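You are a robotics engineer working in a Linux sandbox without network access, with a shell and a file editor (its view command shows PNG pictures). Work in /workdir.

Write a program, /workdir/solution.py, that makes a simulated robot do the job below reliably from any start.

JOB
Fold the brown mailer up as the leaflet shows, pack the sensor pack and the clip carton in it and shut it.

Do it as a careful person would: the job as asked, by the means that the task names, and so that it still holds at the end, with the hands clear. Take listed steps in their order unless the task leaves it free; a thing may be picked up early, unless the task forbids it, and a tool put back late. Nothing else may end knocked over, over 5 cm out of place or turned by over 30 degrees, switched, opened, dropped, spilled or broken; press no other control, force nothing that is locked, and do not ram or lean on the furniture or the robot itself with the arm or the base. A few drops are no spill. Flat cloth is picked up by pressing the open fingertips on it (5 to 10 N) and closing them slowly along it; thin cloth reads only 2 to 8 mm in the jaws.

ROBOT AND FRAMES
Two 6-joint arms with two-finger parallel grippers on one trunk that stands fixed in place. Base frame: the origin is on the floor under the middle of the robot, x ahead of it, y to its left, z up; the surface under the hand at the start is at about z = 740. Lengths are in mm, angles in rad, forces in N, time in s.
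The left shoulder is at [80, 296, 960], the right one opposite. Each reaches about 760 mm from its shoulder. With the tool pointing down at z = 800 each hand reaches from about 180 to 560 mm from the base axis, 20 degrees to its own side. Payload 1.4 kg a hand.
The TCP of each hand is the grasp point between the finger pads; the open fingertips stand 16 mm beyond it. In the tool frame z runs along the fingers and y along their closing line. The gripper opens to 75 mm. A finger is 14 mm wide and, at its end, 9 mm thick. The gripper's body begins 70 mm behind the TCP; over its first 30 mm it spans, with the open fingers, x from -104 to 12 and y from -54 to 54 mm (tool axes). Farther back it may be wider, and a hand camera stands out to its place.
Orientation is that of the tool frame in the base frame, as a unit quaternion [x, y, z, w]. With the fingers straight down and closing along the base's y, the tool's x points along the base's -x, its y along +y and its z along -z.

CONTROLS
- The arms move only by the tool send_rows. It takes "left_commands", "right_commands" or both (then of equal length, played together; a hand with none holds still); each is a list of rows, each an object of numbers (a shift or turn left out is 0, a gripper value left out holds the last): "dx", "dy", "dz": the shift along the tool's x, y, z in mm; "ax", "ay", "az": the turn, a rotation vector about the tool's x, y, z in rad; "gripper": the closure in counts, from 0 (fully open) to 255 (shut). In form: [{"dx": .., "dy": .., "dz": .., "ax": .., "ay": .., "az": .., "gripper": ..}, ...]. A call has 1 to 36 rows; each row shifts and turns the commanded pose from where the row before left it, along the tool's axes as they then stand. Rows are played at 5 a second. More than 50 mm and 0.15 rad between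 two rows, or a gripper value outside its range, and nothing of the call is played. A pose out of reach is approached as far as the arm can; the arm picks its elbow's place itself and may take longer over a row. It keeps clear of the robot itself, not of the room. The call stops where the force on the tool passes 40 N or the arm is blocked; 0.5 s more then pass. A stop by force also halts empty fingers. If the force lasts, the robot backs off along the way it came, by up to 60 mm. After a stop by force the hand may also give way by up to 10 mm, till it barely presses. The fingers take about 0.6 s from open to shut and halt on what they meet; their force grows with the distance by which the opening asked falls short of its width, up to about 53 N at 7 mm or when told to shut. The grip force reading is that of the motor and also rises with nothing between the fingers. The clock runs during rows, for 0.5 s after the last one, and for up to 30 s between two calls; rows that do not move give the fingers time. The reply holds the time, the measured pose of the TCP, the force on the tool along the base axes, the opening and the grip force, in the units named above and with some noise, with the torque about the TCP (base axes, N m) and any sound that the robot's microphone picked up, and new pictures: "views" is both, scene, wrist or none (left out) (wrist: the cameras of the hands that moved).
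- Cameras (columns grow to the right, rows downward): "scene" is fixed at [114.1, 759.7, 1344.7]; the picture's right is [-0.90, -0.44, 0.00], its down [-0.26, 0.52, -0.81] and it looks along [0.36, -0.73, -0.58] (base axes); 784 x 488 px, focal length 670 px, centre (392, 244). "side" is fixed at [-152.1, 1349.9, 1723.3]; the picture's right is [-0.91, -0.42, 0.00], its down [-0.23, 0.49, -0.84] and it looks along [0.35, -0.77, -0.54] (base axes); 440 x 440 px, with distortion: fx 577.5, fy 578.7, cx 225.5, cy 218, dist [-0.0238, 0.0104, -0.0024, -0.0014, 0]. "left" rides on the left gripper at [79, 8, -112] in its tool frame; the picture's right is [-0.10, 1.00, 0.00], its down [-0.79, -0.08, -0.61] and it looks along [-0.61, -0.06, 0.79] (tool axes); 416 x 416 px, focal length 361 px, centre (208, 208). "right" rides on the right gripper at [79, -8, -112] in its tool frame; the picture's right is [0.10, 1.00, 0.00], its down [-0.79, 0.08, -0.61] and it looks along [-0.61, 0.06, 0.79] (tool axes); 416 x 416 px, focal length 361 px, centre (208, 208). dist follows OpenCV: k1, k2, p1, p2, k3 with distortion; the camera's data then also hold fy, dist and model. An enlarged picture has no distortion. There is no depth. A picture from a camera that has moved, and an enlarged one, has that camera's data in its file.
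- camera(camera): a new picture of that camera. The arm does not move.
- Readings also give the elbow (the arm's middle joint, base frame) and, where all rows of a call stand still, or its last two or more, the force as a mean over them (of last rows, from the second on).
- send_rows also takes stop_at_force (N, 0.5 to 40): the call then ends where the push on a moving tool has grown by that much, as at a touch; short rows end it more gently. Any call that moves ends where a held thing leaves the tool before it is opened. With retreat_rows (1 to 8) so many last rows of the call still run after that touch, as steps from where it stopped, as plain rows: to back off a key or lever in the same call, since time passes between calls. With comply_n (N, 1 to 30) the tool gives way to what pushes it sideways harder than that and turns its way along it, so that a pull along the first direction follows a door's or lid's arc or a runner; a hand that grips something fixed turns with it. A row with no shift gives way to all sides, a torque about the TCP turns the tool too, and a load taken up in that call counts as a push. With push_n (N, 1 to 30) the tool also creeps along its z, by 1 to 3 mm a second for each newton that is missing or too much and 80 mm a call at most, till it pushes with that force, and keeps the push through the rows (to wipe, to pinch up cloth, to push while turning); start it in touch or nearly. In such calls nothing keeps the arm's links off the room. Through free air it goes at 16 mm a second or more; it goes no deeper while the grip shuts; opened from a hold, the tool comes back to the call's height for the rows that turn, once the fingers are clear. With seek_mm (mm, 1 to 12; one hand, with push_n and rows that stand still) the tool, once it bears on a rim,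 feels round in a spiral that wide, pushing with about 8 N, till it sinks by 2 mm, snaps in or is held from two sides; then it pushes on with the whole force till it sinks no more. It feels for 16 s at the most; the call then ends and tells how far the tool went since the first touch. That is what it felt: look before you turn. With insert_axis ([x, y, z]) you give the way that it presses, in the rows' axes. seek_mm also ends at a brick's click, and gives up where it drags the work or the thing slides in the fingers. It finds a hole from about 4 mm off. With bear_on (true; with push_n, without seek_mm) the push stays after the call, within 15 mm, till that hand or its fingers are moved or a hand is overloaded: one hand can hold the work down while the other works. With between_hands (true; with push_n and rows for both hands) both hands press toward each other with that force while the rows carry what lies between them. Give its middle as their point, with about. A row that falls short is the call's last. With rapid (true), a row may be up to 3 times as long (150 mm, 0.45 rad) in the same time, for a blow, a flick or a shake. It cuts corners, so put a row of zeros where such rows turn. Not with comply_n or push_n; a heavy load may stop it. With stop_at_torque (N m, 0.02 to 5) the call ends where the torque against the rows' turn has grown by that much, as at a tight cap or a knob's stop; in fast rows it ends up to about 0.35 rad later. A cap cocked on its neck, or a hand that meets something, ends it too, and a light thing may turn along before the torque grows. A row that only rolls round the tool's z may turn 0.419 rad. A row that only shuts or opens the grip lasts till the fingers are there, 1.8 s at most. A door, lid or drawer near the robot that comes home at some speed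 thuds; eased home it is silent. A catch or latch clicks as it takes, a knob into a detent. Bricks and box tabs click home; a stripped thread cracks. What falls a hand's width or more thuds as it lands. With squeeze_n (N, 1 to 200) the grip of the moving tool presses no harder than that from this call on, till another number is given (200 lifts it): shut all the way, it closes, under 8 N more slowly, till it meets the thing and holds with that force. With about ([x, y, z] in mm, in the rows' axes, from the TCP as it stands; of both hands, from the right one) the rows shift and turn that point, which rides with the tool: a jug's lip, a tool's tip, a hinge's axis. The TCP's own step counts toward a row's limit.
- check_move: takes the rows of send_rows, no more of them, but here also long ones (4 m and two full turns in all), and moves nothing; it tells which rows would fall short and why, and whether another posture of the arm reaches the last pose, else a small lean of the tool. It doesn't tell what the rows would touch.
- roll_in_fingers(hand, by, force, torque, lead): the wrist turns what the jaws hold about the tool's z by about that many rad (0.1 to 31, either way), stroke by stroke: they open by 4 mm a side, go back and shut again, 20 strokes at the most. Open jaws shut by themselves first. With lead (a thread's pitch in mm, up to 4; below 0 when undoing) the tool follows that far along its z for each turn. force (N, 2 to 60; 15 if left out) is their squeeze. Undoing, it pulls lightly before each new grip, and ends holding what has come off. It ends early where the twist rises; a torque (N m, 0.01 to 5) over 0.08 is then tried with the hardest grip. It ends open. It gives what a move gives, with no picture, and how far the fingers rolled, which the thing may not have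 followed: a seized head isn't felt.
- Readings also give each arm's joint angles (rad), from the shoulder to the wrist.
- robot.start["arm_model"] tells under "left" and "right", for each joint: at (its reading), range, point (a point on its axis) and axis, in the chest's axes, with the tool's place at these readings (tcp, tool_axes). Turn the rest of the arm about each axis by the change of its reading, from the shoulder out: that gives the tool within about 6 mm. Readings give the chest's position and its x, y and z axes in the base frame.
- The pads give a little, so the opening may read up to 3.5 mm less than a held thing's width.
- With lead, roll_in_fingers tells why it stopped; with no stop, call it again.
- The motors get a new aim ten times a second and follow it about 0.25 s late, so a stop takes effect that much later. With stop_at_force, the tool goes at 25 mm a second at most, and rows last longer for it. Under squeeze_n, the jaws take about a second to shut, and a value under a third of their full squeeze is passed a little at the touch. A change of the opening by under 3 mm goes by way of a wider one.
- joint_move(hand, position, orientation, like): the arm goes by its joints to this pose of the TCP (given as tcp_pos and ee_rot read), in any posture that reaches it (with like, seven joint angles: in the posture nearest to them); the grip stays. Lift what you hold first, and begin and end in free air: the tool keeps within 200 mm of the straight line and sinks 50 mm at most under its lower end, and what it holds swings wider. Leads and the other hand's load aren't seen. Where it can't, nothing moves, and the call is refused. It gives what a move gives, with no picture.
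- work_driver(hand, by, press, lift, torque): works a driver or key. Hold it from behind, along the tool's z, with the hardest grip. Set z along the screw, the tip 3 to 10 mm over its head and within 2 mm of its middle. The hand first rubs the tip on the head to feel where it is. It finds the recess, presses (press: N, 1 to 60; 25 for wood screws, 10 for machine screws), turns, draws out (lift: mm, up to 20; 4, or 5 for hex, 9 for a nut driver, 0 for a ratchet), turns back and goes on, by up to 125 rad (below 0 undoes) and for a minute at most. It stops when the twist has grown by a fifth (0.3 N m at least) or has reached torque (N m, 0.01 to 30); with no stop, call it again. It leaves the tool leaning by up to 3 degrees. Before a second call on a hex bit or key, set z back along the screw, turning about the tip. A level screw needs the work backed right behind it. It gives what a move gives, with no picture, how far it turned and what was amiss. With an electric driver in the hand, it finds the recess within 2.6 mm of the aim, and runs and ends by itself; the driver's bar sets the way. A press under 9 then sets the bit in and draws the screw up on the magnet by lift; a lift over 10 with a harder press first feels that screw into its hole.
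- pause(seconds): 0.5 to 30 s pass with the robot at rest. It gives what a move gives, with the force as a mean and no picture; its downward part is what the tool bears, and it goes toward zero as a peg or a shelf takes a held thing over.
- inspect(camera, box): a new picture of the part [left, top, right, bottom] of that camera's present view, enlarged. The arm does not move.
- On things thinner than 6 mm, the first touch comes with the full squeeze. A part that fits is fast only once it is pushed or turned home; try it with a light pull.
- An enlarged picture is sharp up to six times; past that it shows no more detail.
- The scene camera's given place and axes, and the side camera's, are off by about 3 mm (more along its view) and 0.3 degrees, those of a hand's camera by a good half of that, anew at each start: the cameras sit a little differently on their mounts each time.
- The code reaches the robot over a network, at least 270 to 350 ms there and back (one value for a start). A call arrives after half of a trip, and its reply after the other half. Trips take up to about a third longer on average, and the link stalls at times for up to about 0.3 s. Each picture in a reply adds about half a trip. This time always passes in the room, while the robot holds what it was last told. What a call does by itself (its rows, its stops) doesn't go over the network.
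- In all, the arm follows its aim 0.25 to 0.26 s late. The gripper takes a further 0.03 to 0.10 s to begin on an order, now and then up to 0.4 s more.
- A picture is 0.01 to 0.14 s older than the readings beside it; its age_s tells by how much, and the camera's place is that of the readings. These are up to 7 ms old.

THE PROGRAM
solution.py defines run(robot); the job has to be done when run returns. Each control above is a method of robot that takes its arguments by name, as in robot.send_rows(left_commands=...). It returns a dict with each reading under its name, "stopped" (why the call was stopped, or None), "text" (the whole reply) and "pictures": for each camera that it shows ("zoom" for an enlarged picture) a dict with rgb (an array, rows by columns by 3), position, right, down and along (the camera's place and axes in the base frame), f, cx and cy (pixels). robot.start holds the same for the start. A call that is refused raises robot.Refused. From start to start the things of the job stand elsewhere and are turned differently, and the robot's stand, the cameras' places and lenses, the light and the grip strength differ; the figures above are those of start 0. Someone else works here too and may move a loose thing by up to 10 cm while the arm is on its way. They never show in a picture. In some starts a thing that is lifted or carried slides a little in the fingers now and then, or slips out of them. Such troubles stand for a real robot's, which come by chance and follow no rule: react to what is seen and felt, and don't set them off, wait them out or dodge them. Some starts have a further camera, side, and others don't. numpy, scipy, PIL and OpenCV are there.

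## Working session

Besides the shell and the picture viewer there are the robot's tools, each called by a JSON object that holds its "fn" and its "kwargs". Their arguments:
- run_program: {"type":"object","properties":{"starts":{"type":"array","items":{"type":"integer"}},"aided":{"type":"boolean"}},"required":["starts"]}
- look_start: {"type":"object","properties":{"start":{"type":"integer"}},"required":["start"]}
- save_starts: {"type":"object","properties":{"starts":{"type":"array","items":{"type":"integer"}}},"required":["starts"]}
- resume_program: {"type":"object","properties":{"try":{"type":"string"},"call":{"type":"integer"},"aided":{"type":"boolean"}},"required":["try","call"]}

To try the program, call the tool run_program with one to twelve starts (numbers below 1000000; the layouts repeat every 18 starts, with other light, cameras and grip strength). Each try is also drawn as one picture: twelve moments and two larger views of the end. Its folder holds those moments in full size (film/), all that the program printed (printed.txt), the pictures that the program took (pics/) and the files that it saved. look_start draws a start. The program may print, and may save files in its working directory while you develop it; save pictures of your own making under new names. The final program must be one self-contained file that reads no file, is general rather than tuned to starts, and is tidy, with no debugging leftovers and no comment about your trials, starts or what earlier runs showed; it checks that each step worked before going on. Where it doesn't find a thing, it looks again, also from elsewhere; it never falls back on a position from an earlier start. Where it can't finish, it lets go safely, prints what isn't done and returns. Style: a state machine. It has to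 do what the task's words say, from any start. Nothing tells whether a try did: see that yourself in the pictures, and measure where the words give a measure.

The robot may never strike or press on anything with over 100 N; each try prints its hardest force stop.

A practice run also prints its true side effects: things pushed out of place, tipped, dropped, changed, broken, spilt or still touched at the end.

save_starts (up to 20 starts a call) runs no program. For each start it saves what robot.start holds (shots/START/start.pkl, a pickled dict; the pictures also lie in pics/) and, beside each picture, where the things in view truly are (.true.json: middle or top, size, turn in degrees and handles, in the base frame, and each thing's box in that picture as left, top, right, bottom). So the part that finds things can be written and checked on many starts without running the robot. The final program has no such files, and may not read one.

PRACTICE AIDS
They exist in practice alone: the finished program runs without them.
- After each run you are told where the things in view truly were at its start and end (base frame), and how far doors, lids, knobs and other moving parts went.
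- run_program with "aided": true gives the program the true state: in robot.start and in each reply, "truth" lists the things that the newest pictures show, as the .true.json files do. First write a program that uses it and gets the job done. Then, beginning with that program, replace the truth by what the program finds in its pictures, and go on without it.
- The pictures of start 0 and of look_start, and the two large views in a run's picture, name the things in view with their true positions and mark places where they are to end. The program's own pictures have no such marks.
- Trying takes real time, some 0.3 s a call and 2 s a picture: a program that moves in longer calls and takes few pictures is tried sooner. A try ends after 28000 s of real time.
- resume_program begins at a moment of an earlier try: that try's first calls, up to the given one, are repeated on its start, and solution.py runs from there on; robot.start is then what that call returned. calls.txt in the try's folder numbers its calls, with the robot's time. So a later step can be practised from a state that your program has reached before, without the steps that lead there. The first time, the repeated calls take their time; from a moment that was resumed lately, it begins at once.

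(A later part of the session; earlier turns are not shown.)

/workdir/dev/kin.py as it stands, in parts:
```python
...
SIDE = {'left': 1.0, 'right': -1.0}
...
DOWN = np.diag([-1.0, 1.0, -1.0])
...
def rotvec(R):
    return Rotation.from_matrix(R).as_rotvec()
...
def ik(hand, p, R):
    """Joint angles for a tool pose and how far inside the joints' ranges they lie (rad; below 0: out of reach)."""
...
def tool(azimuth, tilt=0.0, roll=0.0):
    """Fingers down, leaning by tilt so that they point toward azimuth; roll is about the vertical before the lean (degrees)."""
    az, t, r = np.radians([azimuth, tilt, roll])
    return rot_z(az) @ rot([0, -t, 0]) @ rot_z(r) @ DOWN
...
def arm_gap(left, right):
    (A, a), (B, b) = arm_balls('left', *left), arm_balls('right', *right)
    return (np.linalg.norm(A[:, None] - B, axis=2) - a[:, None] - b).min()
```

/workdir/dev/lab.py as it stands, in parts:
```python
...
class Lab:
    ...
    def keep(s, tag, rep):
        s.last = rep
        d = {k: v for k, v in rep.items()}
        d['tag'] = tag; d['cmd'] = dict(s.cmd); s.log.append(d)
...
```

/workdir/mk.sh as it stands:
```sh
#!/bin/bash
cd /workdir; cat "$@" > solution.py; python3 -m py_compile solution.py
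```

{"fn": "run_program", "kwargs": {"starts": [5], "aided": true}}

```text
start 5: the program ran to its end; ended at 43 s after 21 calls; force stops 0; side effects: none; picture: runs/013_start5/film.png
truly, at the start (base frame, mm): brown mailer middle [372.0, -50.0, 741.0], turned -70.0 degrees; sensor pack middle [329.0, 347.0, 748.0], turned -22.0 degrees; brown mailer inside top [375.0, -49.0, 742.0], turned -70.0 degrees; clip carton middle [328.0, -361.0, 748.0], turned -117.0 degrees; brown mailer left inner wall middle [310.0, 116.0, 741.0], turned to 0.0 degrees (shut 90.0, open 0.0); brown mailer left wall top middle [321.0, 87.0, 741.0], turned to 0.0 degrees (shut 90.0, open 0.0); brown mailer right front ear middle [333.0, -178.0, 741.0], turned to -0.0 degrees (shut 90.0, open 0.0); brown mailer left outer wall middle [332.0, 58.0, 741.0], turned to -0.0 degrees (shut 90.0, open 0.0); brown mailer right outer wall middle [411.0, -158.0, 741.0], turned to -0.0 degrees (shut 90.0, open 0.0); brown mailer right wall top middle [422.0, -187.0, 741.0], turned to 0.0 degrees (shut 90.0, open 0.0); brown mailer right inner wall middle [433.0, -216.0, 741.0], turned to 0.0 degrees (shut 90.0, open 0.0); brown mailer left back ear middle [410.0, 78.0, 741.0], turned to 0.0 degrees (shut 90.0, open 0.0); brown mailer left front ear middle [259.0, 22.0, 741.0], turned to -0.0 degrees (shut 90.0, open 0.0); brown mailer front wall middle [294.0, -79.0, 741.0], turned to 0.0 degrees (shut 90.0, open 0.0); brown mailer right back ear middle [484.0, -122.0, 741.0], turned to 0.0 degrees (shut 90.0, open 0.0); brown mailer left lid wing middle [492.0, 100.0, 741.0], turned to 0.0 degrees (shut 90.0, open 0.0)
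truly, at the end (base frame, mm): brown mailer middle [372.0, -50.0, 741.0], turned -70.0 degrees; sensor pack middle [329.0, 347.0, 748.0], turned -22.0 degrees; brown mailer inside top [375.0, -49.0, 742.0], turned -70.0 degrees; clip carton middle [328.0, -361.0, 748.0], turned -117.0 degrees; brown mailer right outer wall middle [411.0, -158.0, 741.0], turned to -0.0 degrees (shut 90.0, open 0.0); brown mailer left front ear middle [259.0, 22.0, 741.0], turned to -0.0 degrees (shut 90.0, open 0.0); brown mailer right wall top middle [422.0, -187.0, 741.0], turned to 0.0 degrees (shut 90.0, open 0.0); brown mailer right back ear middle [484.0, -122.0, 741.0], turned to 0.0 degrees (shut 90.0, open 0.0); brown mailer front wall middle [294.0, -79.0, 741.0], turned to 0.0 degrees (shut 90.0, open 0.0); brown mailer right front ear middle [333.0, -178.0, 741.0], turned to -0.0 degrees (shut 90.0, open 0.0); brown mailer right inner wall middle [433.0, -216.0, 741.0], turned to 0.0 degrees (shut 90.0, open 0.0); brown mailer left outer wall middle [332.0, 58.0, 741.0], turned to -0.0 degrees (shut 90.0, open 0.0); brown mailer back wall middle [449.0, -22.0, 741.0], turned to -0.0 degrees (shut 90.0, open 0.0); brown mailer left wall top middle [321.0, 87.0, 741.0], turned to 0.0 degrees (shut 90.0, open 0.0); brown mailer left inner wall middle [310.0, 116.0, 741.0], turned to 0.0 degrees (shut 90.0, open 0.0); brown mailer right lid wing middle [561.0, -86.0, 741.0], turned to 0.0 degrees (shut 90.0, open 0.0)
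truly, parts that move: brown mailer left inner wall turns from 90 (shut) to 0 (open) degrees: 0 at the start, 0 to 0 on the way, 0 at the end; brown mailer left wall top turns from 90 (shut) to 0 (open) degrees: 0 at the start, 0 to 0 on the way, 0 at the end; brown mailer right front ear turns from 90 (shut) to 0 (open) degrees: -0 at the start, -0 to -0 on the way, -0 at the end; brown mailer left outer wall turns from 90 (shut) to 0 (open) degrees: -0 at the start, -0 to -0 on the way, -0 at the end; brown mailer right outer wall turns from 90 (shut) to 0 (open) degrees: -0 at the start, -0 to -0 on the way, -0 at the end; brown mailer right wall top turns from 90 (shut) to 0 (open) degrees: 0 at the start, 0 to 0 on the way, 0 at the end; brown mailer right inner wall turns from 90 (shut) to 0 (open) degrees: 0 at the start, 0 to 0 on the way, 0 at the end; brown mailer left back ear turns from 90 (shut) to 0 (open) degrees: 0 at the start, 0 to 0 on the way, 0 at the end
 6.0 mm and 0.0 rad)
right_tcp_p  
u l tip [-88.5 -94.5  90. ] err [-33.5  13.5  70.2] F [ 0.5  0.9 -0.2] gap 0.1 : row 1 (row 1: the arm would meet the other arm; short by 7.0 mm and 0.0 rad)
right_tcp_p  
u l tip [-88.5 -94.5  90. ] err [-33.5   1.9  54. ] F [ 1.1  0.2 -0.2] gap 0.1 : row 1 (row 1: the arm would meet the other arm; short by 6.0 mm and 0.0 rad)
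right_tcp_p  
u l tip [-88.5 -94.5  90. ] err [-33.5 -18.5  51.1] F [ 1.3  0.6 -0.1] gap 0.1 : row 1 (row 1: the arm would meet the other arm; short by 6.0 mm and 0.0 rad)
right_tcp_p  
rel l tip [-88.5 -94.6  90. ] err [-33.5  24.7  66.1] F [ 0.8  0.4 -0.6] gap 0.1 : row 1 (row 1: the arm would meet the other arm; short by 12.0 mm and 0.0 rad)
right_tcp_  
push l tip [-88.6 -94.6  90. ] err [-33.6 -29.4  46.6] F [ 0.8 -0.2 -0.1] gap 0.1 : row 1 (row 1: the arm would meet the other arm; short by 8.0 mm and 0.0 rad)
right_tcp_p  
rel l tip [-88.6 -94.6  90. ] err [-33.6   5.9  72.9] F [ 0.1  0.7 -0.6] gap 0.1 : row 1 (row 1: the arm would meet the other arm; short by 11.0 mm and 0.0 rad)
right_tcp_  
push l tip [-88.6 -94.6  90. ] err [-33.6 -41.1  45. ] F [0.4 0.1 0.2] gap 0.1 : row 1 (row 1: the arm would meet the other arm; short by 7.0 mm and 0.0 rad)
right_tcp_p  
rel l tip [-88.6 -94.6  90. ] err [-33.6  -0.1  61.4] F [ 0.9  0.5 -0.6] gap 0.1 : row 1 (row 1: the arm would meet the other arm; short by 11.0 mm and 0.0 rad)
right_tcp_  
push l tip [-88.6 -94.6  90. ] err [-33.6 -52.7  46.6] F [0.4 0.1 0.8] gap 0.1 : row 1 (row 1: the arm would meet the other arm; short by 8.0 mm and 0.0 rad)
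right_tcp_p  
rel l tip [-88.6 -94.6  90. ] err [-33.6  -8.9  51.7] F [2.  0.2 0.1] gap 0.1 : row 1 (row 1: the arm would meet the other arm; short by 10.0 mm and 0.0 rad)
right_tcp_  
push l tip [-88.6 -94.6  90. ] err [-33.6 -63.6  51.1] F [ 0.5 -0.5  0.3] gap 0.1 : row 1 (row 1: the arm would meet the other arm; short by 7.0 mm and 0.0 rad)
right_tcp_p  
rel l tip [-88.6 -94.6  90. ] err [-33.6 -19.9  44.7] F [ 1.3  0.2 -0.1] gap 0.1 : row 1 (row 1: the arm would meet the other arm; short by 11.0 mm and 0.0 rad)
right_tcp_  
push l tip [-88.7 -94.5  90. ] err [-33.7 -72.9  58.2] F [ 1.   0.3 -0.4] gap 0.1 : row 1 (row 1: the arm would meet the other arm; short by 8.0 mm and 0.0 rad)
right_tcp_p  
rel l tip [-84.  -87.1  86.2] err [-29.  -24.9  37. ] F [-0.3 -0.4 -0.8] gap 0.1 : row 2 (row 2: the arm would meet the other arm; short by 8.0 mm and 0.0 rad)
right_tcp_p  
   TRUE [372.0, -50.0, 741.0] -70.0 0
```

```bash
cd /workdir; cat > dev/e6.py <<'E'
import re
def exp(L):
    rng=np.random.default_rng(2)
    for h in SIDE:
        p=np.array([250,350*SIDE[h],900.]); L.keep('j',L.r.joint_move(hand=h,position=p.tolist(),orientation=Rotation.from_matrix(DOWN).as_quat().tolist())); L.cmd[h]=(p,DOWN); print(L.last['text'][:200])
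    def rows(h,poses):
        p,R=L.cmd[h]; out=[]
        for p1,R1 in poses:
            out.append(dict(zip(('dx','dy','dz','ax','ay','az'),map(float,np.r_[R.T@(p1-p),rotvec(R.T@R1)])))); p,R=p1,R1
        return out
    data=[]
    while len(data)<400:
        P={};Rr={}
        for h in SIDE:
            s=SIDE[h]; P[h]=np.array([rng.uniform(250,470),0,rng.uniform(760,900)]); Rr[h]=tool(-s*rng.uniform(10,130),rng.uniform(-10,75),rng.uniform(-110,110))
        pose=lambda h,y:(P[h]+[0,SIDE[h]*y,0],Rr[h])
        ys=[y for y in np.arange(220,-40,-4.) if arm_gap(pose('left',y),pose('right',y))<60]
        if not ys: continue
        ys=ys[0]-2*np.arange(32)
        if min(ik(h,*pose(h,y))[1] for h in SIDE for y in (ys[0]+80,ys[0],ys[-1]))<.08: continue
        yy=np.r_[ys[0]+80,ys]
        t=L.r.check_move(**{h+'_commands':rows(h,[pose(h,y) for y in yy]) for h in SIDE})['text']
        data.append(([(pose('left',y),pose('right',y)) for y in yy],t))
        if len(data)<3: print(t)
    # the trunk
    trunk=[]
    for x0,y,z in [(x0,y,z) for x0 in [260] for y in (0,100,200) for z in (770,820,880,950)]:
        for R in (tool(-90,0,0),tool(-90,45,0),tool(-45,30,0)):
            ps=[(np.array([x,y,z],float),R) for x in np.arange(x0+60,90,-8)]
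            trunk.append((ps,L.r.check_move(left_commands=rows('left',ps))['text']))
    pickle.dump((data,trunk),open('guard.pkl','wb'))
E
./mk.sh dev/kin.py dev/model.py dev/lab.py dev/e6.py
```

```text
(no output)
```

{"fn": "run_program", "kwargs": {"starts": [5]}}

```text
start 5: the program ran to its end; ended at 283 s after 438 calls; force stops 0; side effects: none; picture: runs/014_start5/film.png
truly, at the start (base frame, mm): brown mailer middle [372.0, -50.0, 741.0], turned -70.0 degrees; sensor pack middle [329.0, 347.0, 748.0], turned -22.0 degrees; brown mailer inside top [375.0, -49.0, 742.0], turned -70.0 degrees; clip carton middle [328.0, -361.0, 748.0], turned -117.0 degrees; brown mailer left inner wall middle [310.0, 116.0, 741.0], turned to 0.0 degrees (shut 90.0, open 0.0); brown mailer left wall top middle [321.0, 87.0, 741.0], turned to 0.0 degrees (shut 90.0, open 0.0); brown mailer right front ear middle [333.0, -178.0, 741.0], turned to -0.0 degrees (shut 90.0, open 0.0); brown mailer left outer wall middle [332.0, 58.0, 741.0], turned to -0.0 degrees (shut 90.0, open 0.0); brown mailer right outer wall middle [411.0, -158.0, 741.0], turned to -0.0 degrees (shut 90.0, open 0.0); brown mailer right wall top middle [422.0, -187.0, 741.0], turned to 0.0 degrees (shut 90.0, open 0.0); brown mailer right inner wall middle [433.0, -216.0, 741.0], turned to 0.0 degrees (shut 90.0, open 0.0); brown mailer left back ear middle [410.0, 78.0, 741.0], turned to 0.0 degrees (shut 90.0, open 0.0); brown mailer left front ear middle [259.0, 22.0, 741.0], turned to -0.0 degrees (shut 90.0, open 0.0); brown mailer front wall middle [294.0, -79.0, 741.0], turned to 0.0 degrees (shut 90.0, open 0.0); brown mailer right back ear middle [484.0, -122.0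, 741.0], turned to 0.0 degrees (shut 90.0, open 0.0); brown mailer left lid wing middle [492.0, 100.0, 741.0], turned to 0.0 degrees (shut 90.0, open 0.0)
truly, at the end (base frame, mm): brown mailer middle [372.0, -50.0, 741.0], turned -70.0 degrees; sensor pack middle [329.0, 347.0, 748.0], turned -22.0 degrees; brown mailer inside top [375.0, -49.0, 742.0], turned -70.0 degrees; clip carton middle [328.0, -361.0, 748.0], turned -117.0 degrees; brown mailer right front ear middle [333.0, -178.0, 741.0], turned to -0.0 degrees (shut 90.0, open 0.0); brown mailer right inner wall middle [433.0, -216.0, 741.0], turned to 0.0 degrees (shut 90.0, open 0.0); brown mailer right wall top middle [422.0, -187.0, 741.0], turned to 0.0 degrees (shut 90.0, open 0.0); brown mailer left inner wall middle [310.0, 116.0, 741.0], turned to 0.0 degrees (shut 90.0, open 0.0); brown mailer right outer wall middle [411.0, -158.0, 741.0], turned to -0.0 degrees (shut 90.0, open 0.0); brown mailer left wall top middle [321.0, 87.0, 741.0], turned to 0.0 degrees (shut 90.0, open 0.0); brown mailer front wall middle [294.0, -79.0, 741.0], turned to 0.0 degrees (shut 90.0, open 0.0); brown mailer left outer wall middle [332.0, 58.0, 741.0], turned to -0.0 degrees (shut 90.0, open 0.0); brown mailer left back ear middle [410.0, 78.0, 741.0], turned to 0.0 degrees (shut 90.0, open 0.0); brown mailer left front ear middle [259.0, 22.0, 741.0], turned to -0.0 degrees (shut 90.0, open 0.0); brown mailer right back ear middle [484.0, -122.0, 741.0], turned to 0.0 degrees (shut 90.0, open 0.0); brown mailer left lid wing middle [492.0, 100.0, 741.0], turned to 0.0 degrees (shut 90.0, open 0.0)
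truly, parts that move: brown mailer left inner wall turns from 90 (shut) to 0 (open) degrees: 0 at the start, 0 to 0 on the way, 0 at the end; brown mailer left wall top turns from 90 (shut) to 0 (open) degrees: 0 at the start, 0 to 0 on the way, 0 at the end; brown mailer right front ear turns from 90 (shut) to 0 (open) degrees: -0 at the start, -0 to -0 on the way, -0 at the end; brown mailer left outer wall turns from 90 (shut) to 0 (open) degrees: -0 at the start, -0 to -0 on the way, -0 at the end; brown mailer right outer wall turns from 90 (shut) to 0 (open) degrees: -0 at the start, -0 to -0 on the way, -0 at the end; brown mailer right wall top turns from 90 (shut) to 0 (open) degrees: 0 at the start, 0 to 0 on the way, 0 at the end; brown mailer right inner wall turns from 90 (shut) to 0 (open) degrees: 0 at the start, 0 to 0 on the way, 0 at the end; brown mailer left back ear turns from 90 (shut) to 0 (open) degrees: 0 at the start, 0 to 0 on the way, 0 at the end
time_s: 1.4
left_tcp_pos: [250.9, 351.6, 900.0]
left_ee_rot: [-0.001, 1.0, 0.004, -0.002]
left_ft_force: [1.2, -0.5, 0.5]
left_moment: [0.01, 0.0, 0.01]
left_finger_gap: 74.9
left_grip_force: 0.1
left
time_s: 2.9
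left_tcp_pos: [250.6, 351.2, 900.4]
left_ee_rot: [0.0, 1.0, 0.004, -0.002]
left_ft_force: [0.0, 0.3, 0.4]
left_moment: [0.04, 0.02, -0.02]
left_finger_gap: 74.9
left_grip_force: 0.1
left_j
every row is in reach
every row is in reach
```

```bash
cd /workdir && ls && cat dev/kin.py dev/model.py dev/lab.py
```

```text
__pycache__
an1.py
an2.py
an3.py
an4.py
dev
dry.py
fing.py
geo.py
mk.sh
mont.py
ortho.py
pics
rect.py
runs
shots
solution.py
start0
summ.py
txt.py
v
import numpy as np
from scipy.spatial.transform import Rotation
SIDE = {'left': 1.0, 'right': -1.0}
Q_LO = np.array([-2.583, -1.536, 0.035, -1.536, 0.035, -2.059])
Q_HI = np.array([3.019, 2.059, 3.054, 1.536, 3.107, 2.059])
Q_REF = np.array([0, 0, np.pi / 2, np.pi / 2, np.pi / 2, 0])
DOWN = np.diag([-1.0, 1.0, -1.0])
def unit(v):
    v = np.asarray(v, float)
    return v / np.linalg.norm(v)
def rot(v):
    return Rotation.from_rotvec(v).as_matrix()
def rotvec(R):
    return Rotation.from_matrix(R).as_rotvec()
def rot_z(a):
    c, s = np.cos(a), np.sin(a)
    return np.array([[c, -s, 0], [s, c, 0], [0, 0, 1.0]])
def chain(hand, q):
    s = SIDE[hand]
    pts = np.array([[60, 0, 919.1], [80, 0, 960], [80, 0, 1224], [325, 0, 1284], [325, 0, 1210], [325, 0, 1174.7], [281, 0, 1043.7]], float)
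    pts[:, 1] = 300 * s
    axes = np.array([[0, 0, -s], [0, 1, 0], [0, 1, 0], [0, 1, 0], [s, 0, 0], [0, 0, s]], float)
    R = DOWN.copy()
    for j in range(6):
        turn = rot(axes[j] * (q[j] - Q_REF[j]))
        pts[j + 1:] = (pts[j + 1:] - pts[j]) @ turn.T + pts[j]
        axes[j + 1:] = axes[j + 1:] @ turn.T
        R = turn @ R
    return pts, axes, R
def fk(hand, q):
    pts, _, R = chain(hand, q)
    return pts[6], R
def ik(hand, p, R):
    """Joint angles for a tool pose and how far inside the joints' ranges they lie (rad; below 0: out of reach)."""
    s = SIDE[hand]
    w = p - R @ [44.0, 0, 166.3] - [60, 300 * s, 960]
    yaw = np.arctan2(w[1], w[0])
    T = rot_z(-yaw) @ R
    z = T[:, 2]
    pitch = np.arctan2(-z[0], -z[2])
    lean = np.arcsin(np.clip(z[1], -1, 1))
    rest = (rot([0, pitch, 0]) @ rot([lean, 0, 0])).T @ T @ DOWN.T
    roll = np.arctan2(rest[1, 0], rest[0, 0])
    r = np.hypot(w[0], w[1]) - 20 + 74 * np.sin(pitch)
    h = w[2] + 74 * np.cos(pitch)
    a, b, d = 264.0, np.hypot(245, 60), np.hypot(r, h)
    bend = np.arccos(np.clip((d * d - a * a - b * b) / (2 * a * b), -1, 1))
    q2 = np.arctan2(r, h) - np.arctan2(b * np.sin(bend), a + b * np.cos(bend))
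    q3 = bend + np.arctan2(60, 245)
    q = np.array([-s * yaw, q2, q3, pitch + np.pi - q2 - q3, np.pi / 2 + s * lean, s * roll])
    return q, min((q - Q_LO).min(), (Q_HI - q).min(), (a + b - d) / 100)
def tool(azimuth, tilt=0.0, roll=0.0):
    """Fingers down, leaning by tilt so that they point toward azimuth; roll is about the vertical before the lean (degrees)."""
    az, t, r = np.radians([azimuth, tilt, roll])
    return rot_z(az) @ rot([0, -t, 0]) @ rot_z(r) @ DOWN
def arm_balls(hand, p, R, opening=0.0):
    """The arm and gripper as balls: centres and radii."""
    q = ik(hand, p, R)[0]
    pts, axes, _ = chain(hand, q)
    out = -axes[4] * -SIDE[hand]
    half = opening / 2
    tool_parts = [((0, y, 9), (-4, 1.1 * y, -55), 8) for y in (-half - 3, half + 3)] + [((-8, y, 2), (-90, y, -58), 10) for y in (-half - 5, half + 5)]
    tool_parts += [((x, -max(32, half + 14), -76), (x, max(32, half + 14), -76), 15) for x in (-8, -48, -88)]
    tool_parts += [((-44, 0, -100), (-44, 0, -175), 31), ((-85, 0, -95), (-85, 0, -100), 15), ((0, 0, -120), (82, 0, -118), 12), ((82, 0, -116), (84, 0, -118), 19)]
    parts = [(p + R @ a, p + R @ b, r) for a, b, r in tool_parts]
    parts += [(pts[4] + 35 * out, pts[4] + 62 * out, 37), (pts[3], pts[4], 40), (pts[2], pts[3], 42)]
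    C = np.vstack([np.linspace(a, b, 7) for a, b, _ in parts])
    return C, np.repeat([r for _, _, r in parts], 7)
def arm_gap(left, right):
    (A, a), (B, b) = arm_balls('left', *left), arm_balls('right', *right)
    return (np.linalg.norm(A[:, None] - B, axis=2) - a[:, None] - b).min()
import cv2
TABLE_Z = 740.0
CARD = 1.7
def _panels():
    arc = [(10 * np.cos(a), -111.3 + 10 * np.sin(a)) for a in np.linspace(0, np.pi, 6)]
    corner = [(51.5 + 22 * np.cos(a), 246.3 + 22 * np.sin(a)) for a in np.linspace(0, np.pi / 2, 5)]
    out = {
        'base': (None, None, None, [(85.7, -53.5), (85.7, 53.5), (-85.7, 53.5), (-85.7, -53.5)]),
        'front': ('base', (0, -53.5), (-1, 0), [(83.3, -111.3), (83.3, -53.5), (-83.3, -53.5), (-83.3, -111.3)] + arc[::-1]),
        'back': ('base', (0, 53.5), (1, 0), [(83.3, 53.5), (83.3, 111.4), (-83.3, 111.4), (-83.3, 53.5)]),
        'lid': ('back', (0, 111.4), (1, 0), [(77.6, 111.4), (77.6, 216.2), (-77.6, 216.2), (-77.6, 111.4)]),
        'tuck': ('lid', (0, 216.2), (1, 0), [(73.5, 216.2)] + corner + [(-x, y) for x, y in corner[::-1]] + [(-73.5, 216.2)]),
    }
    ear = [(83.3, 55.5), (129.5, 55.5), (133, 59.5), (133, 93.5), (108.5, 107.5), (83.3, 109.5)]
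    for tag, s in (('R', 1), ('L', -1)):
        side = {
            'front_ear': ('front', 83.3, [(x, -y) for x, y in ear[::-1]]),
            'back_ear': ('back', 83.3, ear),
            'outer': ('base', 85.7, [(85.7, -54.3), (143.8, -54.3), (143.8, 54.3), (85.7, 54.3)]),
            'top': ('outer' + tag, 143.8, [(143.8, -51.3), (148.8, -51.1), (148.8, 51.1), (143.8, 51.3)]),
            'inner': ('top' + tag, 148.8, [(148.8, -51.1), (205, -48.5), (205, 48.5), (148.8, 51.1)]),
            'wing': ('lid', 77.6, [(77.6, 113), (88, 115), (103, 125), (116, 140.5), (127.3, 158), (127.3, 194), (77.6, 211)]),
        }
        for name, (parent, x, outline) in side.items():
            out[name + tag] = (parent, (s * x, 0), (0, -s), [(s * u, v) for u, v in outline][::s])
    return {k: (p, h and np.array([*h, 1.0]), a and np.array([*a, 0.0]), np.array(o, float)) for k, (p, h, a, o) in out.items()}
PANELS = _panels()
SLOTS = [np.array([(x - 1.6, y - 11.2), (x - 1.6, y + 11.2), (x + 1.6, y + 11.2), (x + 1.6, y - 11.2)]) for x in (-80.8, 80.8) for y in (-27.8, 27.8)]
def inside(poly, pts):
    a, b = poly, np.roll(poly, -1, 0)
    x, y = pts[..., 0, None], pts[..., 1, None]
    cross = ((a[:, 1] > y) != (b[:, 1] > y)) & (x < (b[:, 0] - a[:, 0]) * (y - a[:, 1]) / (b[:, 1] - a[:, 1] + 1e-12) + a[:, 0])
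    return cross.sum(-1) % 2 == 1
def rim(poly, gap):
    pts, normals = [], []
    for a, b in zip(poly, np.roll(poly, -1, 0)):
        n = max(1, int(round(np.linalg.norm(b - a) / gap)))
        t = unit(b - a)
        pts += [a + (b - a) * (i + 0.5) / n for i in range(n)]
        normals += [(t[1], -t[0])] * n
    return np.array(pts), np.array(normals)
def flat_rim(gap=5.0):
    P, N = [], []
    for name, (_, _, _, poly) in PANELS.items():
        p, n = rim(poly, gap)
        free = ~np.any([inside(o[3], p + 4 * n) for o in PANELS.values()], 0)
        P.append(p[free]); N.append(n[free])
    return np.vstack(P), np.vstack(N)
def project(pic, P, pose=None):
    c, R = pose if pose is not None else cam_pose(pic)
    d = (P - c) @ R
    z = np.maximum(d[..., 2], 1.0)
    return np.stack([pic['cx'] + pic['f'] * d[..., 0] / z, pic['cy'] + pic['f'] * d[..., 1] / z], -1)
def cam_pose(pic):
    R = np.array([pic['right'], pic['down'], pic['along']], float).T
    return np.array(pic['position'], float), Rotation.from_matrix(R).as_matrix()
def warmth(rgb):
    f = cv2.GaussianBlur(rgb.astype(np.float32), (0, 0), 0.7)
    return (f[..., 0] - f[..., 2]) / (f[..., 0] + f[..., 2] + 30)
def sample(img, uv):
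    uv = (uv - 0.5).astype(np.float32)
    flat = uv.reshape(-1, uv.shape[-2], 2) if uv.ndim > 2 else uv[None]
    return cv2.remap(img, flat[..., 0], flat[..., 1], cv2.INTER_LINEAR, borderValue=np.nan).reshape(uv.shape[:-1] + img.shape[2:])
import pickle, time
np.set_printoptions(precision=1, suppress=True, linewidth=200)
OFF={'left':np.radians([-1.18,0.53,0.75,1.54,-0.21,0.54]),'right':np.radians([-0.87,0.98,-0.03,3.84,2.23,1.81])}
KP=np.array([80,80,80,10,10,10.]); LAG=np.radians([.15,.45,.4,.25,.14,.16])
TIP=np.array([0,0,16.])
def wp(p,R=None,F=None,at=TIP): return dict(p=np.array(p,float),R=R,F=np.zeros(3) if F is None else np.array(F,float),at=np.array(at,float))
class Lab:
    def __init__(s, robot):
        s.r = robot; s.log = []; s.last = robot.start
        s.cmd = {h: s.meas(h) for h in SIDE}; s.goal={}; s.lag={}
        for h in SIDE: s.sync(h)
        s.keep('start', robot.start)
    def sync(s,h):
        s.cmd[h]=s.meas(h); p,R=s.true(h); s.goal[h]=wp(p+R@TIP,R); s.lag[h]=np.zeros(6)
    def true(s,h): return fk(h,ik(h,*s.meas(h))[0]+OFF[h])
    def keep(s, tag, rep):
        s.last = rep
        d = {k: v for k, v in rep.items()}
        d['tag'] = tag; d['cmd'] = dict(s.cmd); s.log.append(d)
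    def save(s):
        pickle.dump(s.log, open('log.pkl', 'wb'))
    def meas(s, h):
        return np.array(s.last[h + '_tcp_pos'], float), Rotation.from_quat(s.last[h + '_ee_rot']).as_matrix()
    def show(s, tag, hands):
        c,Rm=s.frame()
        for h in hands:
            p,R=s.true(h); g=s.goal[h]; t=p+R@g['at']
            print(tag, h[0], 'tip', (t-c)@Rm, 'err', (t-g['p'])@Rm, 'F', np.array(s.last[h + '_ft_force'])@Rm, 'gap', s.last[h + '_finger_gap'], (s.last['stopped'] or '')[:90], [l for l in s.last['text'].split('\n') if 'sound' in l.lower() or 'click' in l.lower() or 'hear' in l.lower()] or '', s.angs())
    def rows(s, h, way, step, turn, grip):
        out = []
        for w in way:
            g=s.goal[h]; w=dict(w); w['R']=g['R'] if w['R'] is None else w['R']
            p0=g['p']+g['R']@(w['at']-g['at']); rv=rotvec(g['R'].T@w['R'])
            n = int(max(1, np.ceil(np.linalg.norm(w['p']-p0)/step), np.ceil(np.linalg.norm(rv)/turn), np.ceil(np.linalg.norm(w['F']-g['F'])/3)))
            q0=ik(h,p0-g['R']@w['at'],g['R'])[0]
            for i in range(1,n+1):
                u=i/n; R=g['R']@rot(rv*u); t=p0+(w['p']-p0)*u; F=g['F']+(w['F']-g['F'])*u
                q,m=ik(h,t-R@w['at'],R)
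                if m<0.02 and i==n: print('!!reach',h,t,round(m,2),q)
                s.lag[h]=np.clip(s.lag[h]+(q-q0)*2,-LAG,LAG); q0=q
                pts,ax,_=chain(h,q)
                qc=q-OFF[h]+s.lag[h]*(step<=15)+np.cross(ax,t-pts[:6])@F/1000/KP
                p1,R1=fk(h,qc); p,C=s.cmd[h]; d=C.T@(p1-p); a=rotvec(C.T@R1)
                k=int(max(1,np.ceil(np.linalg.norm(d)/49),np.ceil(np.linalg.norm(a)/.149)))
                for j in range(k):
                    l=rot(a*j/k).T@d/k
                    row=dict(zip(('dx','dy','dz','ax','ay','az'),map(float,np.r_[l,a/k])))
                    if grip is not None: row['gripper'] = grip
                    out.append(row)
                s.cmd[h]=(p1,R1)
            s.goal[h]=w
        return out
    def go(s, tag='', step=35, turn=0.12, grip=None, views=None, hold=0, quiet=False, kw={}, **ways):
        rows = {h: s.rows(h, w if isinstance(w, list) else [w], step, turn, grip.get(h) if isinstance(grip,dict) else grip) for h, w in ways.items()}
        n = max(len(r) for r in rows.values()) + hold
        for r in rows.values(): r += [dict(dx=0.0)] * (n - len(r))
        for i in range(0, n, 36):
            a = {h + '_commands': r[i:i + 36] for h, r in rows.items()}
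            if views and i + 36 >= n: a['views'] = views
            s.keep(tag, s.r.send_rows(**a, **kw))
            if 'out of reach' in s.last['text']: s.last['stopped']=s.last['stopped'] or s.last['text'].split('as the arm can')[1]
            if s.last['stopped']: break
        if not quiet or s.last['stopped']: s.show(tag, ways)
        if s.last['stopped']:
            for h in ways: s.sync(h)
        return s.last
    def look(s, cam, tag='', box=None):
        rep = s.r.inspect(camera=cam, box=box) if box else s.r.camera(camera=cam)
        keep = s.last; s.keep(tag or cam, rep)
        if 'left_tcp_pos' not in rep: s.last = keep
        return rep
    def truth(s):
        return {t['name'].replace('brown mailer ', ''): t for t in s.last.get('truth', [])}
    def angs(s):
        return ' '.join('%s=%.0f'%(''.join(w[0] for w in k.split()), v['now']) for k, v in sorted(s.truth().items()) if 'now' in v and abs(v['now']) > .5)
    def angles(s):
        m = s.truth().get('brown mailer', {})
        print('   TRUE', m.get('centre'), m.get('yaw'), m.get('tilt'), s.angs())
    def frame(s):
        t = s.truth()
        if 'brown mailer' in t:
            c = np.array(t['brown mailer']['centre']); c[2] = 740
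            s.fr=c, rot_z(np.radians(t['brown mailer']['yaw']))
        return s.fr
def zoom(L,P,size=150,cam='scene',tag=''):
    if not hasattr(L,'sc'): L.sc=(L.r.start.get('pictures') or {}).get(cam) or L.look(cam)['pictures'][cam]
    pic=L.sc
    u,v=project(pic,np.array(P,float)); k=pic['f']/np.linalg.norm(np.array(P)-pic['position'])*size/2
    return L.look(cam,tag,box=[int(max(0,u-k*1.6)),int(max(0,v-k)),int(min(784,u+k*1.6)),int(min(488,v+k))])
def run(robot):
    L = Lab(robot)
    try: exp(L)
    finally: L.save()
```

```bash
cd /workdir && cat dev/e5.py dev/e6.py dry.py mk.sh; ls runs
```

```text
def exp(L):
    c,Rm=L.frame(); W=lambda x,y,z: c+Rm@[x,y,z]; yaw=np.degrees(np.arctan2(Rm[1,0],Rm[0,0]))
    L.go('h',right=wp(W(65,30,40),tool(65,55)),left=wp(W(-55,-135,60),tool(yaw+90,-5,-90)),grip=255,quiet=True)
    L.go('h',right=[wp(W(65,30,6)),wp(W(65,30,6),F=[0,0,-10])],step=10,hold=1)
    R=L.goal['left']['R']; at=(0,8.5*np.sign(R[:,1]@Rm[:,1]),16)
    def A(th,r=58,f=0,fz=0):
        t=np.radians(th); d=np.array([0,-np.cos(t),np.sin(t)])
        return wp(W(-55,-53.5,0)+Rm@d*r,R,-Rm@d*f+[0,0,fz],at)
    L.go('a',left=[A(0,68),A(0,68,0,-3)],step=6,hold=1)
    L.go('s',left=[A(0,58,0,-3),A(0,58,2,-3),A(0,58,4,-3)],step=3)
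    L.go('u',left=[A(0,58,3),A(10,58,3),A(20,58,3)],step=3)
    L.go('u',left=[A(30,58,2),A(40,56,1)],step=3)
    L.go('u',left=[A(50,52,0),A(60,45)],step=3); zoom(L,W(0,0,30),200)
    L.go('rel',left=[A(20,70)],step=10,hold=2)
    for th in [75,90,105,120,135]:
        L.go('push',left=[A(min(th,60)-30,45),A(th-20,45),A(th,45)],step=5)
        L.go('rel',left=[A(th-30,45),A(th-55,50)],step=8,hold=2)
    L.keep('p',L.r.pause(seconds=20)); L.angles(); zoom(L,W(0,0,30),200)
import re
def exp(L):
    rng=np.random.default_rng(2)
    for h in SIDE:
        p=np.array([250,350*SIDE[h],900.]); L.keep('j',L.r.joint_move(hand=h,position=p.tolist(),orientation=Rotation.from_matrix(DOWN).as_quat().tolist())); L.cmd[h]=(p,DOWN); print(L.last['text'][:200])
    def rows(h,poses):
        p,R=L.cmd[h]; out=[]
        for p1,R1 in poses:
            out.append(dict(zip(('dx','dy','dz','ax','ay','az'),map(float,np.r_[R.T@(p1-p),rotvec(R.T@R1)])))); p,R=p1,R1
        return out
    data=[]
    while len(data)<400:
        P={};Rr={}
        for h in SIDE:
            s=SIDE[h]; P[h]=np.array([rng.uniform(250,470),0,rng.uniform(760,900)]); Rr[h]=tool(-s*rng.uniform(10,130),rng.uniform(-10,75),rng.uniform(-110,110))
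        pose=lambda h,y:(P[h]+[0,SIDE[h]*y,0],Rr[h])
        ys=[y for y in np.arange(220,-40,-4.) if arm_gap(pose('left',y),pose('right',y))<60]
        if not ys: continue
        ys=ys[0]-2*np.arange(32)
        if min(ik(h,*pose(h,y))[1] for h in SIDE for y in (ys[0]+80,ys[0],ys[-1]))<.08: continue
        yy=np.r_[ys[0]+80,ys]
        t=L.r.check_move(**{h+'_commands':rows(h,[pose(h,y) for y in yy]) for h in SIDE})['text']
        data.append(([(pose('left',y),pose('right',y)) for y in yy],t))
        if len(data)<3: print(t)
    # the trunk
    trunk=[]
    for x0,y,z in [(x0,y,z) for x0 in [260] for y in (0,100,200) for z in (770,820,880,950)]:
        for R in (tool(-90,0,0),tool(-90,45,0),tool(-45,30,0)):
            ps=[(np.array([x,y,z],float),R) for x in np.arange(x0+60,90,-8)]
            trunk.append((ps,L.r.check_move(left_commands=rows('left',ps))['text']))
    pickle.dump((data,trunk),open('guard.pkl','wb'))
import sys,pickle,json,glob,copy,io,contextlib,os
import numpy as np
from scipy.spatial.transform import Rotation
src=open('solution.py').read(); G={}; exec(src,G)
if os.path.isdir(sys.argv[1]) and len(sys.argv)>2:
    log=pickle.load(open(sys.argv[1]+'/log.pkl','rb')); st=[e for e in log if e['tag']==sys.argv[2] and 'left_tcp_pos' in e][-1]
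    st['pictures']=pickle.load(open(f"shots/{int(sys.argv[1].split('start')[-1])%18}/start.pkl",'rb'))['pictures']
else:
    s=int(sys.argv[1]); st=pickle.load(open(f'shots/{s}/start.pkl','rb')); th={}
    for f in glob.glob(f'shots/{s}/pics/*.true.json'):
        for t in json.load(open(f))['things']: th[t['name']]=t
    st['truth']=list(th.values())
class M:
    start=st; cur=dict(st)
    def send_rows(s,**k):
        s.cur=dict(s.cur); tr={}
        for h in ('left','right'):
            p=np.array(s.cur[h+'_tcp_pos']); R=Rotation.from_quat(s.cur[h+'_ee_rot']).as_matrix(); worst=(9,); tr[h]=[(p,R)]
            for r in k.get(h+'_commands',[]):
                p=p+R@[r.get(a,0) for a in('dx','dy','dz')]; R=R@G['rot']([r.get(a,0) for a in('ax','ay','az')])
                tr[h].append((p,R)); q,m=G['ik'](h,p,R)
                if m<worst[0]: worst=(m,p,q)
            if worst[0]<.02: print('!!path',h,*worst)
            s.cur[h+'_tcp_pos']=p; s.cur[h+'_ee_rot']=Rotation.from_matrix(R).as_quat()
        g=min(G['arm_gap'](tr['left'][min(i,len(tr['left'])-1)],tr['right'][min(i,len(tr['right'])-1)]) for i in range(max(map(len,tr.values()))))
        if g<15: print('!!gap',round(g),s.cur['left_tcp_pos'],s.cur['right_tcp_pos'])
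        return s.cur
    def inspect(s,camera,box=None): return {'pictures':{**st['pictures'],'zoom':st['pictures']['scene']},'truth':st['truth']}
    def camera(s,camera): return s.inspect(camera)
    def pause(s,**k): return s.cur
G['Lab'].save=lambda s:None
b=io.StringIO()
with contextlib.redirect_stdout(b): G['run'](M())
print('\n'.join(l for l in b.getvalue().split('\n') if '!!' in l)[:2500] or 'dry ok')
#!/bin/bash
cd /workdir; cat "$@" > solution.py; python3 -m py_compile solution.py
002_start17
003_start5
004_start17
004_start4
004_start5
005_start5
006_start7
007_start5
008_start5
009_start5
010_start5
011_start5
012_start5
013_start5
014_start5
```

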